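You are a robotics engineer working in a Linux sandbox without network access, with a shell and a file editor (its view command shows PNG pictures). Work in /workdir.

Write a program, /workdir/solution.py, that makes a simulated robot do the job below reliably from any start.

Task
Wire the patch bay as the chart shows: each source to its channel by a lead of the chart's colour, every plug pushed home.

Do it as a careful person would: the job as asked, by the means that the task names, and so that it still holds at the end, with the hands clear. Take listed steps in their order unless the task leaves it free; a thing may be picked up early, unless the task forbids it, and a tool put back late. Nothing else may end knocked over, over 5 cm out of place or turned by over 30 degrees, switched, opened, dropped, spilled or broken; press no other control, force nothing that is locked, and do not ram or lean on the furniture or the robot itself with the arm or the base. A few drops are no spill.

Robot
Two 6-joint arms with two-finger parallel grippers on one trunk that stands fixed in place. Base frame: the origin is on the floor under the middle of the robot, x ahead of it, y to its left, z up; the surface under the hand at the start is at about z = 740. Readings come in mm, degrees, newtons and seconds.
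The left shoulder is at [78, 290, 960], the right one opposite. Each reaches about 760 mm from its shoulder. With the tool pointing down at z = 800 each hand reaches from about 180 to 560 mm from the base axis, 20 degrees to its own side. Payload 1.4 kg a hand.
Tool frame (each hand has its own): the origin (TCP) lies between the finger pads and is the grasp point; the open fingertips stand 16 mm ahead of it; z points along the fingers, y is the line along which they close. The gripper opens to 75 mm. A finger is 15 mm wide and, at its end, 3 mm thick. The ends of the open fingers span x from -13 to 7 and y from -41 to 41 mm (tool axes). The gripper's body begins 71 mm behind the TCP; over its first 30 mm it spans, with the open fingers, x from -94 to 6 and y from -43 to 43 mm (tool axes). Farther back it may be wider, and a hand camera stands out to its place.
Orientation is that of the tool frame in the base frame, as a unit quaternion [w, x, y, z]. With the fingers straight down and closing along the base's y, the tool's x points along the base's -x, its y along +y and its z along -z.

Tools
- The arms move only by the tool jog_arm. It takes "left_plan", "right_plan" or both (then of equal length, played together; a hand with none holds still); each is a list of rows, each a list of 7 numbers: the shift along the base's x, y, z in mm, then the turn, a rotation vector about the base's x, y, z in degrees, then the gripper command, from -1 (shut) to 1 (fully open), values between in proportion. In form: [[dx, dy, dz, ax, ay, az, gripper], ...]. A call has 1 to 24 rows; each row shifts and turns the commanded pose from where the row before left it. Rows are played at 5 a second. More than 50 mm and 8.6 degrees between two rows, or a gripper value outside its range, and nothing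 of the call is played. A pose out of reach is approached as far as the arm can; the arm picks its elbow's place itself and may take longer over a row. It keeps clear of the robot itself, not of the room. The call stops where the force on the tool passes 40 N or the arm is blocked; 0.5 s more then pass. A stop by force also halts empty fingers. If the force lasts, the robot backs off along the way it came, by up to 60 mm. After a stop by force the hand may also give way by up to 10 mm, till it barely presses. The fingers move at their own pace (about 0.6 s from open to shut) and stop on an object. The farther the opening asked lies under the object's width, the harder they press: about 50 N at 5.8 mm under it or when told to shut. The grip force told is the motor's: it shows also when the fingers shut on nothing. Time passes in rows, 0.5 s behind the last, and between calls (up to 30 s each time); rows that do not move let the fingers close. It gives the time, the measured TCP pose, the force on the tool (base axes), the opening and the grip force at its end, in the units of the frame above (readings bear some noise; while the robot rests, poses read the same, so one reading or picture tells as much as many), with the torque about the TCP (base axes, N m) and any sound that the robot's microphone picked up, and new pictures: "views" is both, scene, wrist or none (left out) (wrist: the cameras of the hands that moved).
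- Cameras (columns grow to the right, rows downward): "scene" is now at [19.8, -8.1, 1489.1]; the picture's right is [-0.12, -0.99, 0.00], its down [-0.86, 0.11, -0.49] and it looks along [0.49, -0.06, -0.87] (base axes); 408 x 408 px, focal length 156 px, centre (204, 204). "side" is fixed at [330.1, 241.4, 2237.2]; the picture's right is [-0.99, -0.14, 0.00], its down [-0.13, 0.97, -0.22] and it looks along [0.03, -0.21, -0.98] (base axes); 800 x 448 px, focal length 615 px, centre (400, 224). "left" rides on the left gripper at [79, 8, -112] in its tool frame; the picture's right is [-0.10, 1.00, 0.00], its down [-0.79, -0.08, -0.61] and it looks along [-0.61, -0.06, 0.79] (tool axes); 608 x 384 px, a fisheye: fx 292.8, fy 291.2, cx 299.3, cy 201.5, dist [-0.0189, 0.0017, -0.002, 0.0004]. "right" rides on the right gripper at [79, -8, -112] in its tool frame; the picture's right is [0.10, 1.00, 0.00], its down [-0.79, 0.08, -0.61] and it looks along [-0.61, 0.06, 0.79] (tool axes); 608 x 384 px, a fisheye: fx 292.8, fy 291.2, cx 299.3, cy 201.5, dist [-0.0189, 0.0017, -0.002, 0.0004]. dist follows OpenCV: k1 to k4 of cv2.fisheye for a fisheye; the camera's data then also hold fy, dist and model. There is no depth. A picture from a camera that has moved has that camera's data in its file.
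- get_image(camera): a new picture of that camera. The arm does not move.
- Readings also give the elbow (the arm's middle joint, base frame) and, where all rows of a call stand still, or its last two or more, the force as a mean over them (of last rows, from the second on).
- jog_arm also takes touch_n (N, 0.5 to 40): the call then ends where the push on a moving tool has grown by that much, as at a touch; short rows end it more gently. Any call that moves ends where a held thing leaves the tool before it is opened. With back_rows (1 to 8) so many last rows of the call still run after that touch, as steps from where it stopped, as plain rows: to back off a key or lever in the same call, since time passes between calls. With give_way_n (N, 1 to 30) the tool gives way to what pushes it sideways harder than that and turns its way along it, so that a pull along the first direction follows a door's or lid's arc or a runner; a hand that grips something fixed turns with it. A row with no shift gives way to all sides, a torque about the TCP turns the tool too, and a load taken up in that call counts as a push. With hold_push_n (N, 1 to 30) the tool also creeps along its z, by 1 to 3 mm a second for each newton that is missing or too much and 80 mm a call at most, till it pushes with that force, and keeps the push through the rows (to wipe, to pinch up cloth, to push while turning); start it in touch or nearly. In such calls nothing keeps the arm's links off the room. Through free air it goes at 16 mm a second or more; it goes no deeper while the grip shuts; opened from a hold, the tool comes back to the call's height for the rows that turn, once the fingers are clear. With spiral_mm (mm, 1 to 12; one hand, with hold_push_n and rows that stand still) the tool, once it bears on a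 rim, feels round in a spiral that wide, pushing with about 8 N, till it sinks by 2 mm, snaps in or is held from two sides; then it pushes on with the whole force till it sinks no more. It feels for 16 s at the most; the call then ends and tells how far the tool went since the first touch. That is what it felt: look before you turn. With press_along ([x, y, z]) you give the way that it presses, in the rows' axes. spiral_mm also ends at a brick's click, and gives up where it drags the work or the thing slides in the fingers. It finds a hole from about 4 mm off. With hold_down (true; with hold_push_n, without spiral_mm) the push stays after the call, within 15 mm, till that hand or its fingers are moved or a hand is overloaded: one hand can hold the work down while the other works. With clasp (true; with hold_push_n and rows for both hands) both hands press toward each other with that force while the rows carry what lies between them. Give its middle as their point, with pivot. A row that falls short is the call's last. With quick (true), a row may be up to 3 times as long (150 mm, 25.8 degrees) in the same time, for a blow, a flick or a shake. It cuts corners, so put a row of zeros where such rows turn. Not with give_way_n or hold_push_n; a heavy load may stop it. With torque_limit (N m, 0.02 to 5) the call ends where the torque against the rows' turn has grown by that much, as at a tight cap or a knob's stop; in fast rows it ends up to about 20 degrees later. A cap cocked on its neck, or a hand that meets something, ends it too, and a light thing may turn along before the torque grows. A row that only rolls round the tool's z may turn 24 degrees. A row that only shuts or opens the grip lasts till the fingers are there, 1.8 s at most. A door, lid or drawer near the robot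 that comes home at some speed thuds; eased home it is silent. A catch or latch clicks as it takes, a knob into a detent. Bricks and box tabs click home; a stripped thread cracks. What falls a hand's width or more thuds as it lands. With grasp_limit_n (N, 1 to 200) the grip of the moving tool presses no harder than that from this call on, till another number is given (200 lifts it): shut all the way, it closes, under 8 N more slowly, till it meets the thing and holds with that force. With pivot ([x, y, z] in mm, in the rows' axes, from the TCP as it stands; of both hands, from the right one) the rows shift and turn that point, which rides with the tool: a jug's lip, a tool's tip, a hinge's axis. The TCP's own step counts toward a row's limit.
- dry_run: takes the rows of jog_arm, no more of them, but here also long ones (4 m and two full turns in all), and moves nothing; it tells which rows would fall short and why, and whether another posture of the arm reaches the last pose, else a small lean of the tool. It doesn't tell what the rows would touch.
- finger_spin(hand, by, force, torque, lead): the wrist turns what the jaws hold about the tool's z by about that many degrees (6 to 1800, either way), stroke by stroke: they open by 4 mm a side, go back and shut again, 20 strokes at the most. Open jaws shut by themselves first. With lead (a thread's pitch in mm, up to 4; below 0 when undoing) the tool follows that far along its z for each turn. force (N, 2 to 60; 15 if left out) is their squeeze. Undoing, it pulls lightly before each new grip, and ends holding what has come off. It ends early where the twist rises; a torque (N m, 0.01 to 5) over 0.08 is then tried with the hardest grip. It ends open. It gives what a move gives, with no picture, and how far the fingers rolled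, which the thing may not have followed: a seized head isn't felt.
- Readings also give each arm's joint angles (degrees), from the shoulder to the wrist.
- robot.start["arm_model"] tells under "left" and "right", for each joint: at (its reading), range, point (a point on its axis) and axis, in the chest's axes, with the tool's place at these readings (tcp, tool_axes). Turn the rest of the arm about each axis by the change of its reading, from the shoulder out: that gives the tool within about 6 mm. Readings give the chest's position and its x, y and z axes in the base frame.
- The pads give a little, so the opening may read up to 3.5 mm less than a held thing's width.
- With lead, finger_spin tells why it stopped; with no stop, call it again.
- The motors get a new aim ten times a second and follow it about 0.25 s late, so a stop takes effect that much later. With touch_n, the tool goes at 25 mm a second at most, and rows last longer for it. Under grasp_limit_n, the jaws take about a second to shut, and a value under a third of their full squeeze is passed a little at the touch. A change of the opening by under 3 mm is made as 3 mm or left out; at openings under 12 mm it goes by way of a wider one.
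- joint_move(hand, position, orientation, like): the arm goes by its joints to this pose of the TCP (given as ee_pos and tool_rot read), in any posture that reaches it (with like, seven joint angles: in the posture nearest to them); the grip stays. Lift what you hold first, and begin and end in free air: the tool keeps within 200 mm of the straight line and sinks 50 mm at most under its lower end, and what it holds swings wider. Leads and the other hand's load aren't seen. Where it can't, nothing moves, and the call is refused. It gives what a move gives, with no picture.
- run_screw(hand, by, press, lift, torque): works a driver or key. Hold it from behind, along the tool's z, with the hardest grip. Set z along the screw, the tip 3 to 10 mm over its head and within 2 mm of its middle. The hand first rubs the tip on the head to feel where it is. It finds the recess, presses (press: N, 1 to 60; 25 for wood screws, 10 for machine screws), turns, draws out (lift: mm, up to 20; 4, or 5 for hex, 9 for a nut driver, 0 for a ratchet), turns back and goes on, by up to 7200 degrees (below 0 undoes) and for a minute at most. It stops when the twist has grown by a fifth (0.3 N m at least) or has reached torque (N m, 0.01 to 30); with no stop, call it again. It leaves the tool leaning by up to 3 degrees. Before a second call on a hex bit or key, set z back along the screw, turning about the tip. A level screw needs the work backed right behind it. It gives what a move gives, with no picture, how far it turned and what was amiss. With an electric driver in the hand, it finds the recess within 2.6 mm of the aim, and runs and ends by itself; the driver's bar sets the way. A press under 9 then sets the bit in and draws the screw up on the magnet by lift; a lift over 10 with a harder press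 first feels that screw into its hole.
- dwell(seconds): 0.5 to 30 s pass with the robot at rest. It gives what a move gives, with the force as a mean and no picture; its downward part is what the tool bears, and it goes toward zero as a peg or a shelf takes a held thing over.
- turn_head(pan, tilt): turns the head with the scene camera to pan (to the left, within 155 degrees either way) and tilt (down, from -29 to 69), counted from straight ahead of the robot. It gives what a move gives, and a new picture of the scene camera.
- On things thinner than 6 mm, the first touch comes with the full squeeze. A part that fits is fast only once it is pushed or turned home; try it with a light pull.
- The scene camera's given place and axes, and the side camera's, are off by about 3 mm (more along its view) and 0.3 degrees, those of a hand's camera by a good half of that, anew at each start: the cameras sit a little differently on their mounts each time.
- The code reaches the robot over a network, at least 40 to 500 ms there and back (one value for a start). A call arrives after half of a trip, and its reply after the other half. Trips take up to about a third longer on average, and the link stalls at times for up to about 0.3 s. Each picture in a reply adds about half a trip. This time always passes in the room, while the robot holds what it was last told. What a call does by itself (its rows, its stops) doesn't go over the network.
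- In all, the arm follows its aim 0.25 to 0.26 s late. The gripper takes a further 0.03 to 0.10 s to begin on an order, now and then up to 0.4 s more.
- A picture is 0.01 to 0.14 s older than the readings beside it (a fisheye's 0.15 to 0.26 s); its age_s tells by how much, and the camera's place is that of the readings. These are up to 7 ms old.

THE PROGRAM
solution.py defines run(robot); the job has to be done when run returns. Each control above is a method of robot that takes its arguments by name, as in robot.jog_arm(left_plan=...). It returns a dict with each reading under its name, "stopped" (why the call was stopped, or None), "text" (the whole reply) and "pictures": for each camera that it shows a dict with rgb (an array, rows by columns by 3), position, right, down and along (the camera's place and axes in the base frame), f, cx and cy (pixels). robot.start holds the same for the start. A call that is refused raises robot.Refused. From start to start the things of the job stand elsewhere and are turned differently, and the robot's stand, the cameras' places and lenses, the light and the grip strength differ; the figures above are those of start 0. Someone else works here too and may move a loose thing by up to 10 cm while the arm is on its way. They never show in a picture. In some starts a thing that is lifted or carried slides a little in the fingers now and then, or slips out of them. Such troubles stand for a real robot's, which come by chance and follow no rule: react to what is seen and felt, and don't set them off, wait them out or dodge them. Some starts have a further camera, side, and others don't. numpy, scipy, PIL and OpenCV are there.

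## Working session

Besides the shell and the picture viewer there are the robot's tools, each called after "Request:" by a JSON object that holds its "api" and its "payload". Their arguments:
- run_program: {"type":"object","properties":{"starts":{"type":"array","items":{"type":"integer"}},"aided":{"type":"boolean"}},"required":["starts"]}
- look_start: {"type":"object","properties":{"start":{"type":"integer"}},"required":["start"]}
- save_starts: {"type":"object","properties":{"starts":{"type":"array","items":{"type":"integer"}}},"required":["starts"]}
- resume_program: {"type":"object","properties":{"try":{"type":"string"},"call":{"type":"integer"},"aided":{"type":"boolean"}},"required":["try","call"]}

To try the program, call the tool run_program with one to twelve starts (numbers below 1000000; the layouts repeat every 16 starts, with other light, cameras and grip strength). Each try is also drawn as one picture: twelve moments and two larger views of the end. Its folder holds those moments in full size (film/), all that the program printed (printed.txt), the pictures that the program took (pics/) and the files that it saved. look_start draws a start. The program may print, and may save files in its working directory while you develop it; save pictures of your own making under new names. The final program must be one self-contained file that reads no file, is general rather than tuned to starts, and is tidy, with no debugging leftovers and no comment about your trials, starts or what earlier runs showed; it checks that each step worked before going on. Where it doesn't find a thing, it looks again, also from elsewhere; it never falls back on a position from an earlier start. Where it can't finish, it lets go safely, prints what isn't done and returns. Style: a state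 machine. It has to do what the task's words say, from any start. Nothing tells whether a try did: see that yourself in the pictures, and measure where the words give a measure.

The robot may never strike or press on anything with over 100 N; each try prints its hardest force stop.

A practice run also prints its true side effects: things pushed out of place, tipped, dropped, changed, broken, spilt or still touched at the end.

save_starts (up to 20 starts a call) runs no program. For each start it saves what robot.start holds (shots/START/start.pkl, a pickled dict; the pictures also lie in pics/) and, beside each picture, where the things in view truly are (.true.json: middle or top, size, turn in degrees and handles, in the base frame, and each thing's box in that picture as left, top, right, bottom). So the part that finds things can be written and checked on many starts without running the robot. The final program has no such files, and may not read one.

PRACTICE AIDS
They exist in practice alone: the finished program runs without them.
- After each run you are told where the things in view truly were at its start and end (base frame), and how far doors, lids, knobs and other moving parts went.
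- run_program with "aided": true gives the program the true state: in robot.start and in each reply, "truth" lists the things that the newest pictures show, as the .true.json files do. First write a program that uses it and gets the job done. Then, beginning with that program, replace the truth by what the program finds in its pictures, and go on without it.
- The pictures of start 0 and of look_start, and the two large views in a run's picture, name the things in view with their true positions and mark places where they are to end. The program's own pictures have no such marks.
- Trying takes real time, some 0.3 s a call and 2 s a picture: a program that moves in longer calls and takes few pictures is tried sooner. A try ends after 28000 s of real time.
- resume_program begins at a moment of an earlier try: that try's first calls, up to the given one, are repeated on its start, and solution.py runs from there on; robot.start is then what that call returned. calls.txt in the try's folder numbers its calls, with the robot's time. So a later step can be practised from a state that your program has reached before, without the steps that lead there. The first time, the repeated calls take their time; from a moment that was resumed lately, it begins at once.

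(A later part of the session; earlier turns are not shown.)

```bash
cd /workdir && sed -n 200,360p src/i_fitter.py
```

```text
                    break
                if attempt:
                    bias = np.clip(bias + [0.3, 0.6, 0.6] * miss, -4, 4)
            inward = self.seen_bay.axes[:, 0]
            arm.play([arm.aim + step * arm.way(inward) for step in np.linspace(0, 10 - miss[0], 5)[1:]], rest=0)
            arm.press(6.0 * inward, arm.pose(arm.held.tip), advance=7, look=True)
            depth, *aside = self.tip_place(arm, jack)
            if depth > 7.5 and np.hypot(*aside) < 2.5:
                self.depths[jack] = depth
                return
            arm.relax(rest=0)
        raise Setback(f"the plug didn't find {jack_name(jack)}")

    def hold_pose(self, arm, jack, beside, berth=0.0):
        """A pose in which a hand can press on the bay's top while the other pushes from the pose `beside`, or None.

        The robot keeps its arms' aims apart, so these must be clear of each other as well as the arms.
        """
        pusher, options = arm.fellow, []
        pushing = pusher.chain.solve(beside)
        give = pusher.give(pushing, 26 * self.bay.axes[:, 0])
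        for y, yaw, tilt in itertools.product(np.linspace(-190, 190, 20), (-90, -65, -40), (10, 25, 40)):
            away = arm.side * (y - JACKS[jack, 1])
            if away > 0:
                options.append((abs(away - 110) / 100 + tilt / 60 + (yaw + 90) / 100, y, arm.side * yaw, tilt))
        for _, y, yaw, tilt in sorted(options):
            axes = self.bay.axes @ attitude(yaw, tilt)
            pose = Frame(self.bay([BAY_DEPTH / 2, y, BAY_HEIGHT]) - axes @ [0, 0, 17], axes)
            if arm.room(pose) > 2 and arm.room(pose.nudged(45 * UP)) > 0:
                joints = arm.chain.solve(pose)
                pressing = joints + arm.give(joints, -self.HOLD_FORCE * UP)
                if arm.distance(joints, pushing) > 12 and all(
                        arm.distance(pressing, pushing + share * give) > berth for share in (1.0, 0.65, 0.3)):
                    return pose
        return None

    def way_off(self, arm, pose):
        """Poses by which a hand leaves the bay's top, away from the other hand."""
        return [pose.nudged(40 * UP), pose.nudged(self.bay.axes @ [-30, arm.side * 110, 90])]

    def hold_bay(self, stance, tries=0):
        """Press on the bay's top, so that it stays put while the other hand pushes; after vain tries, further from it."""
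        arm, usual, berth = stance.arm.fellow, self.at_jack(USUAL_HOLD, stance, 12, self.bay), 20.0 * min(tries, 2)
        poses = (self.hold_pose(arm, stance.jack, beside, room)
                 for room in (berth, berth / 2, 0.0) for beside in (stance.arm.pose, usual))
        pose = next(filter(None, poses), None)
        if pose is None:
            raise Setback("no hand can hold the bay")
        self.aside.discard(arm.hand)
        arm.restate_aim()
        self.holder = arm
        arm.move(*self.way_off(arm, pose)[::-1], opening=1.0)
        arm.move(pose.nudged(-5 * UP), speed=15, rest=0)
        arm.press(-self.HOLD_FORCE * UP, arm.pose([0, 0, 17]), advance=1)

    def let_go_bay(self):
        """Stop pushing and take the holding hand away; where the robot finds it too close, that hand leans aside first."""
        arm = self.holder
        for last_try in (False, False, False, True):
            try:
                arm.fellow.relax()
                break
            except Setback:
                if last_try:
                    raise
                arm.play([arm.aim + 20 * arm.way(arm.side * self.bay.axes[:, 1])], rest=0)
        arm.relax(rest=0)
        arm.move(*self.way_off(arm, arm.pose), self.rest_pose(arm), rest=0)
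        self.holder = None
        self.aside.add(arm.hand)

    def seat(self, stance, tries):
        """Push the entered plug home, harder and harder, and once more when it seems to be there."""
        arm, jack, last = stance.arm, stance.jack, 0.0
        self.hold_bay(stance, tries)
        for force, wiggle in self.PUSHES:
            if last > self.HOME_DEPTH + 2:
                force, wiggle = min(force, 22.0), 2.5
            arm.press(force * self.seen_bay.axes[:, 0], arm.pose(arm.held.tip), advance=4, wiggle=wiggle, look=True)
            self.depths[jack] = depth = self.tip_place(arm, jack)[0]
            if last > self.HOME_DEPTH and (depth < last + 1.5 or depth > PIN_LENGTH + 3):
                break
            last = depth
        self.let_go_bay()

    def shove(self, stance, tries):
        """Push a plug by the rear of its body, with the fingers loose round its boot so that they can't cant it."""
        arm, depth = stance.arm, self.depths[stance.jack]
        self.reach_for(stance, REAR_HOLD, depth)
        arm.grip(2 * BOOT_RADII[0] + 0.5)
        arm.held, start = REAR_HOLD, arm.pose
        self.hold_bay(stance, tries)
        direction = self.seen_bay.axes[:, 0] - 0.06 * self.slant(stance)
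        for force in (6.0, 15.0, 20.0, 24.0 + tries):
            arm.press(force * direction, arm.pose(REAR_HOLD.boot), advance=4, wiggle=1.0 * (force > 10))
            if gap(start, arm.pose)[0] > PIN_LENGTH - depth + 32:
                raise Setback(f"the fingers slid off the plug in {jack_name(stance.jack)}")
        self.let_go_bay()

    def pull(self, stance):
        """Draw the held plug out of its jack, pulling a little upward so that the hand stays off the table."""
        arm, inward = stance.arm, self.seen_bay.axes[:, 0]
        self.hold_bay(stance)
        start = arm.pose(arm.held.tip)
        for force in self.PULLS:
            arm.press(force * (0.45 * UP - inward), start - 15 * inward, wiggle=2.5)
            if (start - arm.pose(arm.held.tip)) @ inward > 20:
                return self.let_go_bay()
        raise Setback(f"the plug doesn't come out of {jack_name(stance.jack)}")

    def back_off(self, stance):
        """Take the held plug out of the jack's mouth and clear of the other plugs."""
        arm, back = stance.arm, -self.bay.axes[:, 0]
        way = np.clip(self.seen_bay.inverse(arm.pose(arm.held.tip))[0] + 18, 0, 45)
        arm.follow(arm.pose.nudged(way * back), arm.pose.nudged((way + 5) * back + 60 * self.slant(stance)), speed=15)

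    def release(self, stance):
        """Let go of a plug in its jack and draw back to look at it."""
        arm, back, slant = stance.arm, -self.seen_bay.axes[:, 0], self.slant(stance)
        arm.held = None
        arm.grip(21.0)
        start = arm.pose
        arm.follow(*map(start.nudged, (14 * slant + 5 * back, 45 * slant + 20 * back, 50 * slant + 25 * (back + UP))),
                   speed=20, look=True)
        if gap(start, arm.pose)[0] < 30:
            raise Setback(f"the {arm.hand} hand didn't get clear of {jack_name(stance.jack)}")

    def depth_seen(self, view, jack, colour):
        """How deep a picture shows a plug in its jack: zero if the jack is empty, None if it doesn't show."""
        bay = self.seen_bay
        if jack in self.panel.matches(view, bay, 2, 0.97)[2]:
            return 0.0
        found = fit_plug(view, jack_plug(bay, jack, colour), bay.axes[:, 1], (12, 0.7, 0.7, 1.5, 1.5),
                         (np.arange(-24, 3, 2), (0,), (0,), (0,), (0,)))
        return float(bay.inverse(found.tip)[0]) if found.quality > 0.55 else None

    def view_jack(self, stance, aside=0.0):
        """Look at a jack from over it; or with a level hand from so far to the left, else as far to the right."""
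        arm, over = stance.arm, self.over_jack(USUAL_HOLD, stance)
        pose = self.over_jack(USUAL_HOLD, stance._replace(roll=0)) if aside else over
        poses = (pose.nudged(self.bay.axes @ [-10, y, 15]) for y in (aside, -aside))
        self.travel(arm, next((pose for pose in poses if arm.room(pose) > 0), over), look=True, opening=21.0)
        self.see_bay(arm, anew=True)

    def reach_for(self, stance, held, depth):
        """Bring the open fingers down to a plug that is so far in its jack."""
        arm, slant = stance.arm, self.slant(stance)
        self.view_jack(stance)
        pose = self.at_jack(held, stance, depth)
        arm.move(pose.nudged(55 * slant), speed=20, rest=0, opening=24.0)
        arm.settle(pose.nudged(25 * slant), -slant, look=True)
        self.see_bay(arm)
        arm.settle(self.at_jack(held, stance, depth), -slant, run=15)

    def regrip(self, stance):
        """Take hold again of a plug that is in its jack."""
        arm, held = stance.arm, PLUGGING_GRIPS[0].held(self.filled[stance.jack])
        self.reach_for(stance, held, self.depths[stance.jack] - 2)
        arm.grip(0.0, look=True)
        arm.gripped = arm.held = held
        self.tip_place(arm, stance.jack)
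```

```bash
cd /workdir && cat src/j_plan.py
```

```text
# ---------------------------------------------------------------------------
# Planning
# ---------------------------------------------------------------------------

Hold = collections.namedtuple("Hold", "cost arm plug grip")     # without a grip, the lead has to be shifted first
Move = collections.namedtuple("Move", "cost lead stance hold landing")
NO_HOLD = Hold(np.inf, None, None, None)
NO_MOVE = Move(np.inf, None, None, None, None)


def cheapest(options, default=None):
    return min(options, key=lambda option: option[0], default=default)


def nearness(a, b, reach):
    """From 0, for sets of points that keep `reach` apart as seen from above, to 1 where they touch."""
    return 1 - cdist(a[:, :2], b[:, :2]).min(initial=reach) / reach


def clash(new, old):
    """What it costs to lay one lead where another lies: plugs get buried, lie on cords or can be mixed up."""
    plugs, others = new.plug_points, old.plug_points
    if not old.plugs:
        return 16 * nearness(plugs, old.cord, 70) ** 2      # fingers that reach under a finished wire catch it
    return (12 * nearness(new.points, others, 36) + 8 * nearness(plugs, old.cord, 55) ** 2
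            + 3 * nearness(new.cord, old.cord, 25) + 2 * (new.colour == old.colour) * nearness(plugs, others, 90))


class Planner(Fitter):
    """Chooses the next move.

    One lead is wired at a time: while its first plug goes in, the other is laid on a free part of
    the table, to be picked up next. A plug in a source's jack bars the straight way to the channel
    beneath, which the hand then reaches leaning to a side where the sources are still empty.
    """

    # Rolls of the hand, what they cost, and how many sources on that side they need empty at a channel.
    ROLLS = ((0, 0.0, 0), (22, 0.4, 1), (-22, 0.4, 1), (47, 1.2, 2), (-47, 1.2, 2))
    # Landings of the free plug: its x, its y from the first jack, its yaw, and how far its cord then draws it back.
    LANDINGS = ((-112, 200, 62, 56), (-124, 105, 60, -22))
    BOWS = [(bend, tightness) for bend in range(-180, 181, 30) for tightness in (1, 2) if abs(bend) >= 90 * (tightness - 1)]
    SHIFT_COST = 7.0
    LAYING_COST = 2.0
    LANDING_SCATTER = 45.0          # how far from its aim a hanging plug may come down

    def __init__(self, robot):
        super().__init__(robot)
        self.chart = []
        self.dropped = set()        # wires that have been given up
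        self.table = None           # the corners of the part of the table where things can safely lie
        self.failed_holds = []
        self.failed_stances = collections.Counter()
        self.known_stances = {}

    def wires_with(self, plugs):
        """The wires that have so many of their plugs in."""
        return [wire for wire in self.chart
                if sum(jack in self.filled for jack in wire.jacks) == plugs and wire not in self.dropped]

    def wire_of(self, jack):
        return next(wire for wire in self.chart if jack in wire.jacks)

    def others(self, lead=None):
        """The leads that lie about besides one; the finished wires count as one lead."""
        loops = np.vstack([NOWHERE] + [self.loop(wire).cord for wire in self.wires_with(2)])
        return [other for other in self.leads if other is not lead] + [Lead(None, [], loops)]

    def loose(self, colour):
        """The loose leads of a colour, the surest first."""
        leads = [lead for lead in self.leads if lead.colour == colour and lead.jack is None]
        return sorted((lead for lead in leads if len(lead.plugs) == 2 or lead.plugs[0].quality > 0.7 and len(lead.cord) > 8),
                      key=lambda lead: -sum(plug.quality for plug in lead.plugs))

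    def wanted(self, colour):
        return sum(wire.colour == colour for wire in self.wires_with(0))

    def note_table(self):
        """The table stands square to the robot, and reaches at least as far as the leads on it."""
        corners = self.bay([(x, y, 0) for x in (-150, BAY_DEPTH) for y in (-BAY_LENGTH / 2, BAY_LENGTH / 2)])
        seen = np.vstack([corners] + [lead.points for lead in self.leads if len(lead.plugs) == 2])
        self.table = np.array([np.minimum(seen.min(0) + 25, corners.min(0)), np.maximum(seen.max(0) - 25, corners.max(0))])[:, :2]

    def brink(self, points, margin=0.0):
        """What it costs to lay points beyond where the table is known to be, or within a margin of that."""
        inside = np.clip(points[:, :2], self.table[0] + margin, self.table[1] - margin)
        return (np.abs(points[:, :2] - inside).max() / 16) ** 2

    # -- what the arms can do

    def try_stance(self, arm, jack, roll, cost, neighbours):
        """The stance with a roll at a jack, or None if the arm can't take it while the other holds the bay."""
        column, side, empty = jack % COLUMNS, int(np.sign(roll)), set()
        if jack >= COLUMNS:
            empty = {column + side * step for step in range(int(neighbours > 1), neighbours + 1)} & set(range(COLUMNS))
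        stance = Stance(cost, arm, jack, roll, frozenset(empty))
        poses = [self.at_jack(USUAL_HOLD, stance, depth, self.bay) for depth in (-22, 30, 12)]
        room = min(map(arm.room, poses + [self.over_jack(USUAL_HOLD, stance)]))
        spare = arm.room(self.at_jack(USUAL_HOLD, stance, 45, self.bay))        # a sagging arm has further to reach
        if min(room, spare) < 1 or not self.hold_pose(arm.fellow, jack, poses[-1]):
            return None
        joints = arm.chain.solve(poses[-1])
        aim = joints + arm.give(joints, 24 * self.bay.axes[:, 0], poses[-1](USUAL_HOLD.tip))
        if np.any((aim < arm.chain.low + 3) | (aim > arm.chain.high - 3)):
            return None
        cost += 2 * max(1 - room / 10, 0) + 3 * max(1 - spare / 18, 0)
        if neighbours > 1 and jack >= COLUMNS:
            cost += 0.8 * (side * (self.wire_of(column).jacks[1] - jack) > 0)       # the cord from above runs that way
        return stance._replace(cost=cost)

    def stances(self, jack, filled):
        """The stances at a jack that are open while some jacks are filled, best first."""
        key = (jack, self.bay)
        if key not in self.known_stances:
            tried = (self.try_stance(arm, jack, *roll) for arm in self.arms for roll in self.ROLLS)
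            self.known_stances[key] = list(filter(None, tried))
        return sorted((stance._replace(cost=stance.cost + 1.5 * self.failed_stances[stance[1:]])
                       for stance in self.known_stances[key] if stance.empty.isdisjoint(filled)), key=lambda stance: stance.cost)

    def surroundings(self, plug):
        """Points of the other plugs and the cords round a plug."""
        parts = [NOWHERE]
        for lead in self.others():
            parts.append(lead.cord[np.linalg.norm(lead.cord - plug.boot, axis=1) > 25] if plug in lead.plugs else lead.cord)
            parts += [np.linspace(other.boot, other.tip, 12) + side * np.cross(UP, other.axis)
                      for other in lead.plugs if other is not plug for side in (-5, 5)]
        points = np.vstack(parts)
        return points[np.linalg.norm((points - plug.centre)[:, :2], axis=1) < 70]

    def best_hold(self, arm, plug, grips, around=NOWHERE):
        """The best of some grips for a plug on the table."""
        best, failed = NO_HOLD, [old for old in self.failed_holds if old.grip and old.plug.gap(plug) < 25]
        for grip in grips:
            if grip.cost >= best.cost:
                break
            pose = grip.on(plug)
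            room = arm.room(pose)
            if room < 2 or arm.room(self.hover(pose)) < 0 or self.hand_clearance(pose) < 6:
                continue
            cost = grip.cost + max(1 - room / 10, 0) + 2 * np.clip(1 - finger_clearance(plug, grip, around) / 6, 0, 1.5)
            cost += sum(0.8 + (old.arm is arm) * (0.7 + 1.5 * (old.grip is grip)) for old in failed if old.grip.tilt == grip.tilt)
            best = cheapest([best, Hold(cost, arm, plug, grip)])
        return best

    def plugging_hold(self, arm, plug, around=NOWHERE):
        """The best way for an arm to take a plug so that it can be plugged in."""
        across = np.clip((100 - arm.side * plug.centre[1]) / 50, 0, 6)
        failed = sum(old.arm is arm and old.grip is None and old.plug.gap(plug) < 60 for old in self.failed_holds)
        shift = Hold(self.SHIFT_COST + across + 4 * failed, arm, plug, None)
        return cheapest([self.best_hold(arm, plug, PLUGGING_GRIPS, around), shift])

    def holds(self, lead):
        """The best holds on a loose lead for each arm and side of the landing; the cord's bend should face that side."""
        holds = collections.defaultdict(lambda: NO_HOLD if lead.plugs else Hold(self.SHIFT_COST, None, None, None))
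        for (plug, other), arm in itertools.product(zip(lead.plugs, lead.plugs[::-1]), self.arms):
            hold, bend = self.plugging_hold(arm, plug, self.surroundings(plug)), np.cross(plug.axis, other.centre - plug.centre)[2]
            for side in (1, -1):
                cost = hold.cost + (side * bend <= 0) + 2 * (other is plug)
                holds[arm, side] = cheapest([holds[arm, side], hold._replace(cost=cost)])
        return holds

    # -- the order of work

    def second_move(self, lead):
        """The move that brings the free plug of a lead in a jack to its own jack."""
        plug, jack = lead.plugs[0], sum(self.wire_of(lead.jack).jacks) - lead.jack
        holds = {arm: self.plugging_hold(arm, plug, self.surroundings(plug)) for arm in self.arms}
        return cheapest((Move(stance.cost + holds[stance.arm].cost, lead, stance, holds[stance.arm], None)
                         for stance in self.stances(jack, self.filled)), NO_MOVE)

    def first_move(self):
        """The move that begins the cheapest order of all the wires that are left."""
        stock = []
        for colour in COLOURS:
            known = self.loose(colour)
            known = known[:max(sum(len(lead.plugs) == 2 for lead in known), self.wanted(colour))]
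            stock += known + [Lead(colour, []) for _ in range(self.wanted(colour) - len(known))]
        holds, loops = {lead: self.holds(lead) for lead in stock}, {wire: self.loop(wire) for wire in self.chart}

        @functools.cache
        def landing(jack, side, shape):
            """A landing, the arms that can make it, what it costs each arm to pick up, and how it clashes."""
            (x, y, yaw, drawn), wire = shape, self.wire_of(jack)
            y = JACKS[jack, 1] + side * y
            x += np.interp(abs(y), (BAY_LENGTH / 2 - 30, BAY_LENGTH / 2 + 30), (0, 22))     # further from the table's edge
            plug = Plug(wire.colour, self.bay([x, y, PLUG_RADIUS]), self.bay.axes @ heading(side * yaw))
            lying = [Plug(plug.colour, plug.centre - (drawn + swing) * plug.axis, heading(plug.yaw + side * swing))
                     for swing in (-12, 4, 20)]
            half = self.half_plugged(jack, lying[1])
            picks = {arm: self.brink(half.plug_points) + np.mean([self.plugging_hold(arm, each).cost for each in lying]) for arm in self.arms}
            clashes = {lead: max(clash(half, lead), clash(loops[wire], lead)) for lead in stock}
            clashes.update({other: clash(half, loops[other]) for other in self.chart})
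            return plug, [arm for arm in self.arms if self.hanging(arm, USUAL_HOLD, plug.tip, 35)], picks, clashes

        stances = functools.cache(self.stances)

        @functools.cache
        def routes(wires):
            """The ways to do one of the wires that are left, whichever lead is used."""
            done = [wire for wire in self.chart if wire not in wires and wire not in self.dropped]
            filled, found = frozenset(self.filled).union(*(wire.jacks for wire in done)), []
            for wire, order, side, shape in itertools.product(wires, (1, -1), (1, -1), self.LANDINGS):
                first, second = wire.jacks[::order]
                plug, able, picks, clashes = landing(first, side, shape)
                cost = min((stance.cost + picks[stance.arm] for stance in stances(second, filled | {first})), default=np.inf)
                best = {stance.arm: stance for stance in stances(first, filled)[::-1] if stance.arm in able}
                if best and cost < np.inf:
                    found.append((cost + sum(clashes[other] for other in done), wire, side, plug, clashes, best.values()))
            return found

        @functools.cache
        def plan(wires, leads):
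            best = NO_MOVE if wires else NO_MOVE._replace(cost=0.0)
            for cost, wire, side, plug, clashes, options in routes(wires):
                cost += sum(map(clashes.get, leads))
                for lead in leads:
                    if lead.colour == wire.colour:
                        rest = cost - clashes[lead] + plan(wires - {wire}, leads - {lead}).cost
                        for stance in options:
                            hold = holds[lead][stance.arm, side]
                            if rest + stance.cost + hold.cost < best.cost:
                                best = Move(rest + stance.cost + hold.cost, lead, stance, hold, plug)
            return best

        return plan(frozenset(self.wires_with(0)), frozenset(stock))

    # -- shifting a lead to where it can be taken

    def places(self, lead, taken, taker):
        """Places for the plug by which a lead is taken, best first, at which an arm can then pick it up well."""
        others, places = self.others(lead), []
        points = [(x, y) for x in (-135, -115, -95) for y in range(-420, 421, 30)]
        points += [(x, side * y) for x in range(-60, 141, 40) for y in range(270, 421, 30) for side in (1, -1)]
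        for (x, y), yaw in itertools.product(points, range(-120, 121, 15)):
            plug = Plug(lead.colour, self.bay([x, y, PLUG_RADIUS]), self.bay.axes @ heading(yaw))
            pose = PLUGGING_GRIPS[0].on(plug)
            room = min(taker.room(pose), taker.room(self.hover(pose)))
            if room > 3 and self.hand_clearance(pose) > 12:
                cost = sum(clash(Lead(lead.colour, [plug]), other) for other in others)
                places.append((cost + 2 * max(1 - room / 15, 0) + plug.gap(taken) / 400, plug))
        return sorted(places, key=lambda place: place[0])

    def layouts(self, lead, taken, plug, loops):
        """The ways in which a lead can lie when the plug by which it is taken has come to a place, and what they cost.

        Its other end stays where it is if the cord allows that; a loose lead can also be laid down anew,
        so that its other plug lands well away from the table's edge and from the loops of finished wires, which throw it off.
        """
        ends = [jack_plug(self.bay, lead.jack, lead.colour)] if lead.jack is not None else lead.plugs
        for end in ends:
            if (end is not taken and np.linalg.norm(plug.boot - 60 * plug.axis - end.boot + 60 * end.axis) < 140
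                    and not nearness(*(Lead(lead.colour, [each]).points for each in (plug, end)), 28)):
                laid = Lead(lead.colour, [plug], cord_between(plug, end), lead.jack)
                yield self.brink(laid.points if lead.jack is None else laid.plug_points), laid
        scatter = self.LANDING_SCATTER
        for bow in self.BOWS if lead.jack is None else ():
            cord, last = bow_behind(plug, *bow)
            landing = Lead(lead.colour, [last]).points
            clear = [box_clearance(self.bay.inverse(points), self.obstacles()).min()
                     for points in (cord, np.linspace(plug.centre, last.boot, 12), landing)]
            if np.all(np.greater(clear, (5, 15, 35))):
                risk = (2 * self.brink(cord) + 4 * self.brink(landing, scatter) + 30 * nearness(landing, loops, scatter)
                        + 0.07 * self.brink(cord, 2 * scatter) + 0.15 * self.brink(landing, 2 * scatter))
                yield self.LAYING_COST + abs(bow[0]) * bow[1] ** 2 / 500 + risk, Lead(lead.colour, [plug, last], cord)

    def best_layout(self, arm, held, lead, taken, places):
        """The best layout that an arm can give a lead with a plug held so, and what it costs."""
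        others, best = self.others(lead), (np.inf, None)
        for cost, plug in itertools.takewhile(lambda place: place[0] < best[0], places):
            pose = pose_for(held, plug)
            if min(arm.room(pose), arm.room(pose.nudged(45 * UP))) < 3 or self.hand_clearance(pose) < 12:
                continue
            for extra, laid in self.layouts(lead, taken, plug, others[-1].cord):
                total = cost + extra + 4 * (len(laid.plugs) == 2 and held.axis @ USUAL_HOLD.axis < 0)       # held backward
                if total < best[0] and all(self.hanging(arm, held, last.tip, 25) for last in laid.plugs[1:]):
                    best = cheapest([best, (total + 0.3 * sum(clash(other, laid) for other in others), laid)])
        return best

    def hold_for_shift(self, move):
        """The best way to take a lead so that it can be laid down again within better reach."""
        holds = []
        for plug in move.lead.plugs:
            places = self.places(move.lead, plug, move.stance.arm)
            for arm, flipped in itertools.product(self.arms, (False, True)):
                grips = [grip for grip in PLAIN_GRIPS if (abs(grip.swing) > 90) == flipped]
                hold = self.best_hold(arm, plug, grips, self.surroundings(plug))
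                if hold.grip:
                    cost, _ = self.best_layout(arm, hold.grip.held(plug.colour), move.lead, plug, places)
                    holds.append(hold._replace(cost=hold.cost + cost))
        return cheapest(holds, NO_HOLD)
```

```bash
cd /workdir && cat src/k_job.py
```

```text
# ---------------------------------------------------------------------------
# The job, as a state machine
# ---------------------------------------------------------------------------

State = enum.Enum("State", "FIND_BAY READ_CHART SEARCH PLAN PICK CARRY SHIFT ENTER SEAT CHECK REGRIP "
                           "INSPECT RECOVER FINISH FIND_MATE UNPLUG UNHOOK SHOVE")


class Job(Planner):
    """Each state is a method that does one step, checks it and names the next state."""

    PLUGGED = (State.SEAT, State.CHECK, State.SHOVE, State.REGRIP, State.UNPLUG)    # the hand is at a plug in a jack
    HANDLING = (State.PICK, State.CARRY, State.SHIFT, State.ENTER) + PLUGGED
    MOST_SETBACKS = 70
    MOST_TRIES = 12                 # moves toward one jack
    # Places in the bay's frame from which the table is searched: first these, then those of the next row.
    SEARCH_POINTS = (((-110, -80), (-130, -320), (20, -340), (170, -340), (-110, 110), (-130, 320), (20, 340), (170, 340)),
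                     ((-60, -440), (100, -450), (260, -320), (-170, -180), (-170, 200), (-60, 480), (100, 480), (260, 340)))

    def __init__(self, robot):
        super().__init__(robot)
        self.state = State.FIND_BAY
        self.failed_state = None
        self.setbacks = 0
        self.counts = collections.Counter()
        self.current = None         # the move that is under way
        self.shifting = False
        self.mates = {}             # where the free plug of a lead in a jack is expected
        self.arm = self.right
        self.stance = None          # how the jack that is being worked on is reached

    def run(self):
        while self.state is not State.FINISH:
            try:
                self.state = getattr(self, self.state.name.lower() + "_state")()
            except (Setback, self.arm.robot.Refused) as setback:
                print(f"{self.state.name}: {setback}")
                self.setbacks += 1
                if self.state not in (State.RECOVER, State.UNHOOK):
                    self.failed_state = self.state
                self.state = State.UNHOOK if isinstance(setback, Snag) else State.RECOVER
                if self.setbacks >= self.MOST_SETBACKS + 10:
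                    self.state = State.FINISH
        self.finish()

    def again(self, *what):
        """Count one more try at something."""
        self.counts[what] += 1
        return self.counts[what]

    # -- getting to know the place

    def find_bay_state(self):
        if self.again("bay") > 4:
            return State.FINISH
        self.find_bay()
        self.calibrate()
        return State.READ_CHART

    def read_chart_state(self):
        if self.again("chart") > 3:
            return State.FINISH
        readings = []
        for view in self.chart_views():
            chart = read_chart(view, self.bay)
            if chart is not None and chart in readings:
                self.chart = chart
                return State.SEARCH
            readings.append(chart)
        raise Setback("no two pictures of the chart gave the same reading")

    def all_found(self):
        return all(sum(len(lead.plugs) == 2 for lead in self.loose(colour)) >= self.wanted(colour) for colour in COLOURS)

    def search_state(self):
        """Look over the table, and again at every plug that was seen without its fellow."""
        turn_by = (0, 35, -35)[(self.again("search") - 1) % 3]
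        for points in self.SEARCH_POINTS:
            for x, y in points:
                if self.all_found():
                    break
                self.survey(self.bay([x, y, 0]), yaw=turn_by)
            for lead in sorted(self.leads, key=lambda lead: -lead.plugs[0].quality):
                for yaw in (turn_by, turn_by + 40):
                    if lead in self.leads and lead.jack is None and len(lead.plugs) == 1 and not self.all_found():
                        self.survey(lead.plugs[0].boot - 25 * lead.plugs[0].axis, yaw=yaw)
        if self.table is None:
            self.note_table()
        return State.PLAN

    @property
    def lone_jack(self):
        """The filled jack of a wire that has only one of its plugs in, if there is one."""
        return next((jack for wire in self.wires_with(1) for jack in wire.jacks if jack in self.filled), None)

    def find_mate_state(self):
        """Find the free plug of the lead that is in a jack: a plug of its colour that wasn't lying there before."""
        jack = self.lone_jack
        colour, anchor = self.filled[jack], jack_plug(self.bay, jack, self.filled[jack])
        expected = self.mates.get(jack, self.bay([self.LANE, JACKS[jack, 1], 0]))
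        self.leads = [lead for lead in self.leads if lead.jack != jack]
        before = list(self.leads)
        lane = [self.bay([self.LANE, JACKS[jack, 1] + y, 0]) for y in (0, 200, -200)]
        lane.sort(key=lambda point: np.linalg.norm(point - expected))
        for yaw, point in [(0, expected), (35, expected), (-35, expected)] + list(itertools.product((0, 35, -35), lane)):
            self.survey(point, self.arm if yaw == 0 else None, yaw)
            found = []
            for lead in self.leads:
                for plug in lead.plugs:
                    if (lead.jack is None and lead.colour == colour and plug.gap(anchor) < CORD_LENGTH + 50
                            and not any(old.has(plug) and len(old.plugs) + (old.jack is not None) == 2 for old in before)):
                        doubt = np.linalg.norm(plug.centre - expected) / 100 + 4 * (1 - plug.quality) + 2 * (len(lead.plugs) - 1)
                        found.append((doubt, lead, plug))
            doubt, lead, plug = cheapest(found, (np.inf, None, None))
            if doubt < (2.2 if point is expected else 4.5):
                self.leads = [old for old in self.leads if old is not lead] + [self.half_plugged(jack, plug)]
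                return State.PLAN
        print(f"FIND_MATE: the other plug of the lead in {jack_name(jack)} doesn't show")
        return State.UNPLUG

    # -- choosing

    def plan_state(self):
        jack = self.lone_jack
        wires = self.wires_with(0) if jack is None else [self.wire_of(jack)]
        if not wires and self.dropped and self.again("second chance") == 1:
            self.dropped.clear()
            self.counts = collections.Counter({("second chance",): 1})
            return State.PLAN
        if not wires or self.setbacks >= self.MOST_SETBACKS:
            return State.INSPECT
        halves = [lead for lead in self.leads if lead.jack == jack is not None]
        if jack is not None and not halves:
            return State.FIND_MATE
        move = self.second_move(halves[0]) if halves else self.first_move()
        if move.lead is None:
            self.dropped.add(min(wires, key=lambda wire: len(self.stances(wire.jacks[1], self.filled))))
            return State.PLAN
        tries = self.again("move", move.stance.jack)
        if tries > self.MOST_TRIES:
            self.dropped.add(self.wire_of(move.stance.jack))
            return State.PLAN
        if halves and tries > self.MOST_TRIES // 2 and not self.counts["unplug", jack]:
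            return State.UNPLUG
        if not move.lead.plugs:
            self.again("move", move.stance.jack)
            return State.SEARCH
        self.shifting, self.failed_state = move.hold.grip is None, None
        self.current = move._replace(hold=self.hold_for_shift(move)) if self.shifting else move
        if np.isinf(self.current.hold.cost):
            self.failed_holds.append(move.hold)
            self.forget(move.lead)
            return State.PLAN
        self.arm, self.stance = self.current.hold.arm, move.stance
        return State.PICK

    def forget(self, lead, point=None):
        """Drop what is known of a lead, and look for it where it was or near a point."""
        self.leads = [other for other in self.leads if other is not lead]
        self.look_for(lead.jack, lead.plug_points.mean(0) if point is None else point)

    def look_for(self, jack, point):
        """Look near a point for a loose lead, or note to look there for the free plug of the lead in a jack."""
        if jack in self.filled:
            self.mates[jack] = point
            return
        for yaw in (0, 35):
            self.survey(point, yaw=yaw)
            if self.all_found():
                break

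    # -- moving a plug

    def pick_state(self):
        lead, (_, arm, plug, grip) = self.current.lead, self.current.hold
        raised = nearness(Lead(plug.colour, [plug]).points, self.surroundings(plug), 9) > 0
        self.travel(arm, self.hover(grip.on(plug)), look=True, opening=grip.opening)
        for reach in (18, 9, 9):
            found = self.see_lying(arm, plug, raised, reach)
            surprise = found.gap(plug) + abs(wrap(found.yaw - plug.yaw))
            plug.centre, plug.axis = found.centre, found.axis
            if min(arm.room(grip.on(plug)), arm.room(self.hover(grip.on(plug))) + 1) < arm.LAST_ROOM + 1.5:
                return State.PLAN
            if surprise < 18:
                break
            arm.move(self.hover(grip.on(plug)), look=True)
        self.pick(arm, plug, grip)
        self.leads = [other for other in self.leads if other is not lead]
        if self.shifting:
            return State.SHIFT
        slid = abs((arm.held.centre - USUAL_HOLD.centre) @ USUAL_HOLD.axis)
        if bite(arm.held) < 1.2 or slid > 8.5 or arm.held.axis @ USUAL_HOLD.axis < np.cos(np.radians(13)):
            raise Setback(f"the {plug.colour} plug sits badly in the fingers")
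        return State.CARRY

    def carry_state(self):
        arm, move = self.arm, self.current
        end = self.over_jack(arm.held, move.stance)
        if move.lead.jack is None:
            self.current = move._replace(lead=Lead(move.lead.colour, [move.hold.plug]))
            self.carry(arm, move.lead.points.mean(0), move.landing.tip)
            self.lay(arm, move.landing, end, look=True)
            self.mates[move.stance.jack] = move.landing.centre
        else:
            self.bring(arm, end, look=True)
        return State.ENTER

    def shift_state(self):
        """Lay the held lead down where the arm that is to plug it in can take it well."""
        arm, (_, lead, stance, hold, _) = self.arm, self.current
        _, laid = self.best_layout(arm, arm.held, lead, hold.plug, self.places(lead, hold.plug, stance.arm))
        if laid is None:
            raise Setback("there is no place to lay the lead")
        above = pose_for(arm.held, laid.plugs[0]).nudged(45 * UP)
        if len(laid.plugs) == 2:
            spot, landing = laid.plugs
            self.carry(arm, lead.points.mean(0) if len(lead.cord) else arm.pose(arm.held.boot), landing.tip)
            arc = above.nudged(0.25 * (landing.boot - spot.boot) + 105 * UP)    # slack cord could arch over the hand's camera
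            self.lay(arm, landing, arc, above, rest=0)
        else:
            self.bring(arm, above, rest=0)
        self.put_down(arm, laid.plugs[0])
        self.leads = [other for other in self.leads if other is not lead]
        if lead.jack is None:
            self.survey(laid.points.mean(0))
        self.look_for(lead.jack, laid.plugs[0].centre)
        return State.PLAN

    # -- plugging in

    def enter_state(self):
        self.enter(self.stance)
        return State.SEAT

    def seat_state(self):
        self.seat(self.stance, self.counts["seat", self.stance.jack])
        return State.CHECK

    def check_state(self):
        """Let go and see whether the plug is home: from the side if there is doubt, else as the hand last saw it."""
        stance, depth = self.stance, None
        arm, jack, wire = stance.arm, stance.jack, self.wire_of(stance.jack)
        if arm.held is not None:
            self.release(stance)
            self.see_bay(arm, anew=True)
            depth = self.depth_seen(arm.view, jack, wire.colour)
        if stance.roll or not depth or depth < self.SURE_DEPTH:
            for aside in (110, -110, 45, -45):
                self.view_jack(stance, aside)
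                seen = self.depth_seen(arm.view, jack, wire.colour)
                if seen is not None:
                    depth = seen
                    break
        if depth == 0:
            self.filled.pop(jack, None)
            print(f"CHECK: {jack_name(jack)} is empty")
            self.look_for(sum(wire.jacks) - jack, self.bay([-80, JACKS[jack, 1], 0]))
            return State.PLAN
        self.filled[jack], self.depths[jack] = wire.colour, depth or self.depths[jack]
        if self.depths[jack] < self.SURE_DEPTH and self.again("seat", jack) <= (7 if self.depths[jack] < self.HOME_DEPTH else 3):
            return State.SHOVE if self.counts["seat", jack] % 2 else State.REGRIP
        return State.PLAN

    def shove_state(self):
        self.shove(self.stance, self.counts["seat", self.stance.jack])
        return State.CHECK

    def regrip_state(self):
        self.regrip(self.stance)
        return State.SEAT

    def unplug_state(self):
        """Pull out a plug whose fellow can't be found or taken, so that its lead can be laid down anew."""
        jack = self.lone_jack
        colour, stances = self.filled[jack], self.stances(jack, self.filled)
        if not stances or self.again("unplug", jack) > 2:
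            self.dropped.add(self.wire_of(jack))
            return State.PLAN
        self.stance = stance = stances[0]
        self.arm = stance.arm
        self.regrip(stance)
        self.pull(stance)
        self.back_off(stance)
        del self.filled[jack]
        self.leads = [lead for lead in self.leads if lead.jack != jack]
        plug = self.arm.held.moved(self.arm.pose)
        self.current = Move(0.0, Lead(colour, [plug]), stance, Hold(0.0, self.arm, plug, PLUGGING_GRIPS[0]), None)
        return State.SHIFT

    def inspect_state(self):
        """Look at all the plugs once more, and go back to any that doesn't seem to be home."""
        if self.again("inspect") > 4:
            return State.FINISH
        readings = collections.defaultdict(list)
        for column in range(0, COLUMNS, 2):
            for stance in self.stances(column, ())[:1]:
                self.view_jack(stance)
                for jack, colour in self.filled.items():
                    depth = self.depth_seen(stance.arm.view, jack, colour) if abs(jack % COLUMNS - column) <= 3 else None
                    if depth is not None:
                        readings[jack].append(depth)
        middles = {jack: sorted(depths)[len(depths) // 2] for jack, depths in readings.items() if len(depths) > 1}
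        for jack, depth in middles.items():
            if depth < max(self.HOME_DEPTH, np.median(list(middles.values())) - 1.5):
                if depth < self.HOME_DEPTH - 1.5:
                    self.depths[jack] = depth
                for stance in self.stances(jack, self.filled)[:1]:
                    if self.again("revisit", jack) <= 2:
                        self.arm, self.stance = stance.arm, stance
                        return State.CHECK
        return State.FINISH

    # -- setbacks and the end

    def unhook_state(self):
        """A hand that caught a cord is back down where it did so: let go, and slide the fingers out from under it."""
        arm = next(arm for arm in self.arms if arm.trail)
        self.counts["move", self.stance.jack] += 2
        arm.held = None
        arm.grip(30.0)
        swerve = (0, 25, -25)[self.again("unhook") % 3 - 1]
        arm.follow(arm.pose.nudged(arm.pose.axes @ [0, swerve, -80]), speed=15)
        return State.RECOVER

    def recover_state(self):
        """Get the hands free of whatever they bear on, and go on from what is true now."""
        arm, failed = self.arm, self.failed_state
        if failed not in self.HANDLING:
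            return failed
        if self.holder is not None:
            self.let_go_bay()
        else:
            arm.relax()
        if failed in self.PLUGGED:
            self.release(self.stance)
            return State.CHECK
        move, holding = self.current, arm.held is not None and arm.width > 9
        jack = move.stance.jack
        self.failed_holds.append(move.hold)
        if holding and failed is State.ENTER:
            self.failed_stances[move.stance[1:]] += 1
            self.back_off(move.stance)
            if self.again("enter", jack) % 2:
                arm.move(self.over_jack(arm.held, move.stance), look=True)
                return State.ENTER
        if holding and failed is not State.SHIFT:
            return State.SHIFT
        if holding and self.again("drop", self.counts["move", jack], jack) <= 2:
            self.drop_gently(arm)
        where = arm.pose(move.hold.grip.held("red").boot) * [1, 1, 0] + TABLE_Z * UP
        arm.held = None
        arm.grip(max(arm.opening, 26.0))
        arm.follow(arm.pose.nudged(max(TABLE_Z + 120 - arm.pose.origin[2], 0) * UP), speed=20, rest=0)
        self.forget(move.lead, None if failed is State.PICK else where)
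        return State.PLAN

    def drop_gently(self, arm):
        """Lower the held plug to the table, beside the bay or in the lane, and let go."""
        x, y, _ = self.bay.inverse(arm.pose.origin)
        x = max(x, self.LANE) if abs(y) > BAY_LENGTH / 2 + 60 else self.LANE
        for yaw in sorted(range(-180, 180, 20), key=lambda yaw: abs(wrap(yaw - yaw_of(arm.pose.axes @ arm.held.axis)))):
            spot = Plug(arm.held.colour, self.bay([x, y, PLUG_RADIUS]), heading(yaw))
            pose = pose_for(arm.held, spot)
            if arm.room(pose) > 0 and self.hand_clearance(pose) > 6:
                return self.put_down(arm, spot)

    def finish(self):
        """Leave both hands clear, and tell what isn't done."""
        for arm in self.arms:
            try:
                arm.relax()
                if arm.held is not None and self.failed_state in self.PLUGGED:
                    self.release(self.stance)
                elif arm.held is not None:
                    self.drop_gently(arm)
                self.step_aside(arm)
            except (Setback, arm.robot.Refused) as setback:
                print(f"FINISH: {setback}")
        faults = [] if self.chart else ["the bay and its chart couldn't be read"]
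        for wire in self.chart:
            for jack in wire.jacks:
                if jack not in self.filled:
                    faults.append(f"{jack_name(jack)} lacks its {wire.colour} plug")
                elif self.depths[jack] < self.HOME_DEPTH:
                    faults.append(f"the plug in {jack_name(jack)} isn't home")
        print("Not done: " + "; ".join(faults) if faults else "The bay is wired as the chart shows.")


def run(robot):
    Job(robot).run()
```

```bash
cd /workdir && cat work/dbg.py; cat work/t60.py; cat work/t92.py; cat work/dev.py; ls runs/030_start805 | head -20
```

```text
import sys,pickle,glob,time,types,zlib,os
src=''.join(open(f).read() for f in sorted(glob.glob('/workdir/src/[a-y]_*.py')))
exec(compile(src,'sol','exec'))
np.set_printoptions(precision=2,suppress=True,linewidth=200)
_m=types.ModuleType('sol'); sys.modules['sol']=_m; _m.__dict__.update(globals())
def _unpack(v,d):
    v.__dict__.update(d); v.rgb=cv2.imdecode(np.frombuffer(d['rgb'],np.uint8),1); v.layers={'clear':cv2.imdecode(np.frombuffer(d['layers']['clear'],np.uint8),0).astype(np.float32)}
View.__setstate__=_unpack
def load(run,calls=None):
    d=run if '/' in run else glob.glob(f'/workdir/runs/{run}*')[0]; f=open(d+'/log.pkl','rb')
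    while True:
        try: r=pickle.load(f)
        except Exception: return
        if calls is None or r['call'] in calls: yield r
def state(run,call=10**9): return pickle.loads(zlib.decompress([r['blob'] for r in load(run) if r['kind']=='state' and r['call']<=call][-1]))
def qmat(q): return Rotation.from_quat([q[1],q[2],q[3],q[0]]).as_matrix()
def draw(view,plug,size=50,k=5,label=None):
    uv,n,w=plug_edges(view,plug.centre,plug.axis,14); c=np.round(view.project(plug.centre)).astype(int)
    big=cv2.copyMakeBorder(view.rgb,200,200,200,200,0); c=np.clip(c,-100,[700,480])
    im=cv2.resize(big[200+c[1]-size:200+c[1]+size,200+c[0]-size:200+c[0]+size],None,fx=k,fy=k,interpolation=cv2.INTER_CUBIC)
    im=(255*(im/255.)**0.7).astype(np.uint8)
    pin,_=outline(view.camera.origin,plug.centre,plug.axis,(17,47),(3.2,3.2),6)
    for p,ww in list(zip(uv,w))+[(p,-1) for p in view.project(pin)]:
        if ww: cv2.circle(im,tuple(np.round((p-c+size+0.5)*k-0.5).astype(int).tolist()),1,(0,255,0) if ww>0 else (255,0,255),-1)
    im=im[::-1,::-1].copy()
    if label: cv2.putText(im,label,(3,14),0,0.5,(0,255,255),1)
    return im
def upright_pic(view,label='',k=1.0):
    im=cv2.resize(view.rgb[::-1,::-1],None,fx=k,fy=k,interpolation=cv2.INTER_AREA if k<1 else cv2.INTER_CUBIC); cv2.putText(im,str(label),(3,16),0,0.55,(0,255,255),2); return im
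def sheet(ims,cols,name='/workdir/work/m.png'):
    ims=list(ims)
    while len(ims)%cols: ims.append(np.zeros_like(ims[0]))
    cv2.imwrite(name,np.vstack([np.hstack(ims[i:i+cols]) for i in range(0,len(ims),cols)])[...,::-1])
exec(open('/workdir/work/dbg.py').read())
ims=[]
for a in sys.argv[3:]:
    s,c=a.split(':'); run=s if '_' in s else sys.argv[1]+'_start'+s
    for r in load(run,{int(c)}):
        if r['kind']=='call' and r['view'] is not None: ims.append(upright_pic(r['view'],'%s %s %s'%(a,r['hand'][0],r['who'][-2:][0]),float(sys.argv[2])))
sheet(ims,max(3,int(2.4/float(sys.argv[2]))))
# replay see_lying at all "isn't where it was" setbacks of a run set
exec(open('/workdir/work/dbg.py').read())
import re
ims=[]
for d in sorted(glob.glob('/workdir/runs/%s_*'%sys.argv[1])):
    calls=[int(m[1]) for m in re.finditer(r"\[(\d+) \d+s\] PRINT PICK: the \w+ plug isn't where",open(d+'/out.txt').read())]
    if not calls: continue
    blob=None
    for r in load(d):
        if r['call']>max(calls): break
        if r['kind']=='state' and r['call'] in calls:
            calls_=r['call']; job=pickle.loads(zlib.decompress(r['blob']))
            if job.state.name!='RECOVER': continue
            _,arm,plug,grip=job.current.hold
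            raised = nearness(Lead(plug.colour, [plug]).points, job.surroundings(plug), 9) > 0
            guess = Plug(plug.colour, [*plug.centre[:2], TABLE_Z + PLUG_RADIUS + 8], heading(plug.yaw)-0.27*UP); shifts=np.arange(-18,19,1.5)
            f=fit_plug(arm.view, guess, np.cross(UP, guess.axis), (14,14,3.2,14,4.5),(shifts[::2], shifts, (0,), (-14, -7, 0, 7, 14), (0,)))
            print(d[-3:],r['call'],'raised',raised,'q %.2f'%f.quality,f.centre-guess.centre,round(wrap(f.yaw-plug.yaw)),'pitch %.0f'%np.degrees(f.axis[2]))
            ims.append(draw(arm.view,f,45,3,'%s:%d q%.2f'%(d[-3:],r['call'],f.quality)))
sheet(ims,6)

# ===== development harness =====
import pickle,time,sys,types,base64,zlib,traceback,builtins
np.set_printoptions(precision=1,suppress=True,linewidth=220)
_F=open('out.txt','w'); LOG=[]; CALL=[0]; NOW=[0.0]; _LF=open('log.pkl','wb')
_T0=time.time(); CAP=[4200,30]
def say(*a): _F.write('[%d %.0fs] '%(CALL[0],NOW[0])+' '.join(map(str,a))+'\n'); _F.flush()
_NP=[0]
def print(*a):
    say('PRINT',*a); _NP[0]+=1
    if _NP[0]<6 or str(a[0]).startswith(('Not done','The bay')): builtins.print(CALL[0],str(a[0])[:200])
_m=types.ModuleType('sol'); sys.modules['sol']=_m
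def _pack(v):
    d=dict(v.__dict__); d['rgb']=cv2.imencode('.jpg',v.rgb,[cv2.IMWRITE_JPEG_QUALITY,97,cv2.IMWRITE_JPEG_SAMPLING_FACTOR,cv2.IMWRITE_JPEG_SAMPLING_FACTOR_444])[1].tobytes()
    d['layers']={'clear':cv2.imencode('.png',v.layers['clear'].astype(np.uint8))[1].tobytes()}; return d
def _unpack(v,d):
    v.__dict__.update(d); v.rgb=cv2.imdecode(np.frombuffer(d['rgb'],np.uint8),1); v.layers={'clear':cv2.imdecode(np.frombuffer(d['layers']['clear'],np.uint8),0).astype(np.float32)}
View.__getstate__=_pack; View.__setstate__=_unpack
Arm.__getstate__=lambda s:{k:v for k,v in s.__dict__.items() if k!='robot'}
for _k,_v in list(globals().items()):
    if isinstance(_v,type) and (_v.__module__==__name__ or _k in('State','Wire','Hold','Move','Stance')): _v.__module__='sol'; setattr(_m,_k,_v)
def record(kind,**k): pickle.dump(dict(k,kind=kind,call=CALL[0],t=NOW[0]),_LF); _LF.flush()
_take=Arm.take; _send=Arm.send; SENDER=[None]
def send(s,*a): SENDER[0]=s; return _send(s,*a)
Arm.send=send
_ra=Arm.restate_aim
def restate_aim(s): SENDER[0]=s; a=s.adrift; c=s.cut_short; n=CALL[0]; _ra(s); a and say('SYNC',s.hand,c,'refused'*(n==CALL[0]))
Arm.restate_aim=restate_aim
def take(s,reply):
    aim=s.aim; _take(s,reply)
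    if s is not SENDER[0]: return
    CALL[0]+=1; NOW[0]=reply['t']
    who=[f.name for f in traceback.extract_stack()[:-1] if f.name not in ('play','run','<module>','take','wrapped','send','_run_code','_run_module_as_main')][-4:]
    F=reply.get(s.hand+'_mean force',reply[s.hand+'_wrist_force'])
    extra=[l for l in reply['text'].split('\n') if l.split(':')[0] not in reply or 'sound' in l or 'reach' in l]
    pic=s.hand in reply['pictures']
    say(' ',s.hand[0],'/'.join(who),s.pose.origin,angles_of(s.pose.axes),'lag',aim-s.reading,'F',F,'w',s.width,'PIC'*pic,reply['stopped'] or '',extra or '')
    record('call',hand=s.hand,who=who,aim=aim,reading=s.reading,pose=s.pose,F=F,width=s.width,view=s.view if pic else None,mount=s.mount,truth=reply.get('truth'))
Arm.take=take
def snapshot(obj): record('state',blob=zlib.compress(pickle.dumps(obj)))

def _wrap(cls,name,f):
    old=getattr(cls,name)
    def wrapped(self,*a,**k):
        r=old(self,*a,**k); f(self,r,*a); return r
    setattr(cls,name,wrapped)
def hs(p):
    q=p.moved(PLUGGING_GRIPS[0].tool); return '%s pitch %.1f yaw %.1f q %.2f'%(q.centre,np.degrees(np.arcsin(q.axis[2])),q.yaw,p.quality)
def ls(l): return l.colour[0]+('' if l.jack is None else '@%d'%l.jack)+'/'.join('(%d,%d,%d)'%(*p.centre[:2],p.yaw) for p in l.plugs)
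_wrap(Fitter,'tip_place',lambda s,r,arm,j:say('TIP',j,r,'held',hs(arm.held),'dir',100*(s.seen_bay.axes.T@arm.pose.axes@arm.held.axis)[1:],'bay',s.seen_bay([0,0,50]),'%.1f'%yaw_of(s.seen_bay.axes[:,0])))
_wrap(Fitter,'pick',lambda s,r,arm,p,g,*a:say('PICKED',p.colour,p.centre,round(p.yaw),(g.tilt,g.roll,g.swing),'w',arm.width,hs(arm.held),'bite %.1f'%bite(arm.held)))
_wrap(Fitter,'depth_seen',lambda s,r,v,j,c:say('DEPTH',j,r))
_wrap(Cell,'note',lambda s,r,v:say('LEADS',' '.join(map(ls,s.leads))))

def jn(j): return 'UL'[j//9]+str(j%9+1)
def bp(s,p): return '(%d,%d,%d)'%(*s.bay.inverse(p.centre)[:2],wrap(p.yaw-yaw_of(s.bay.axes[:,0])))
def _state(name):
    old=getattr(Job,name)
    def wrapped(s):
        if name in('plan_state','unplug_state','enter_state','check_state','inspect_state','recover_state','search_state'): snapshot(s)
        if name=='plan_state' and (NOW[0]>CAP[0] or s.setbacks>CAP[1]): say('CAPPED'); return State.FINISH
        t=time.process_time(); say('STATE',name); r=old(s)
        if name=='plan_state' and r is State.PICK:
            m=s.current; h=m.hold
            say('MOVE',jn(m.stance.jack)+m.stance.arm.hand[0]+'%+d'%m.stance.roll,h.arm.hand,m.lead.colour,'SHIFT'*s.shifting,'from',bp(s,h.plug),'grip',(h.grip.tilt,h.grip.roll,h.grip.swing),'cost %.1f'%h.cost,'land '+bp(s,m.landing) if m.landing else '','cpu %.1f'%(time.process_time()-t))
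        if name=='read_chart_state': say('CHART',s.chart,s.bay.origin,yaw_of(s.bay.axes[:,0]))
        return r
    setattr(Job,name,wrapped)
for _n in [n for n in dir(Job) if n.endswith('_state')]: _state(_n)
_wrap(Job,'find_mate_state',lambda s,r:say('MATE',jn(s.lone_jack),r.name,[bp(s,l.plugs[0]) for l in s.leads if l.jack==s.lone_jack]))
_fh=Fitter.fit_held
def _fit_held(arm):
    r=_fh(arm)
    if traceback.extract_stack()[-2].name=='pick': say('BOTTOM',hs(r),'slid %.1f'%((r.centre-arm.gripped.centre)@arm.gripped.axis))
    return r
Fitter.fit_held=staticmethod(_fit_held)
def run(robot):
    try:
        if 'RESUME' in globals():
            job=pickle.loads(zlib.decompress(base64.b64decode(RESUME)))
            for a in job.arms: a.robot=robot
        else: job=Job(robot)
        job.run(); say('END bay',job.bay.origin,job.seen_bay.origin,'setbacks',job.setbacks,'real',time.time()-_T0,'cpu',time.process_time(),time.ctime(_T0)); snapshot(job)
    except Exception: say('CRASH',traceback.format_exc()[-1500:]); builtins.print('CRASH')
_bl=Planner.best_layout; LAID=[None]
def best_layout(s,*a):
    r=_bl(s,*a); LAID[0]=r[1]; return r
Planner.best_layout=best_layout
def _laid(s,r):
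    laid=LAID[0]; seen=[p for l in s.leads if l.colour==laid.colour for p in l.plugs]; g=s.current.hold.grip
    say('LAID',s.arm.hand[0],(g.tilt,g.roll,int(g.swing)),'bend %d'%wrap(laid.plugs[-1].yaw-laid.plugs[0].yaw-180),*[bp(s,p)+'>'+(bp(s,min(seen,key=p.gap)) if seen else '()') for p in laid.plugs])
_wrap(Job,'shift_state',_laid)
calls.txt
film
film.png
log.pkl
out.txt
pics
printed.txt
solution.py
```

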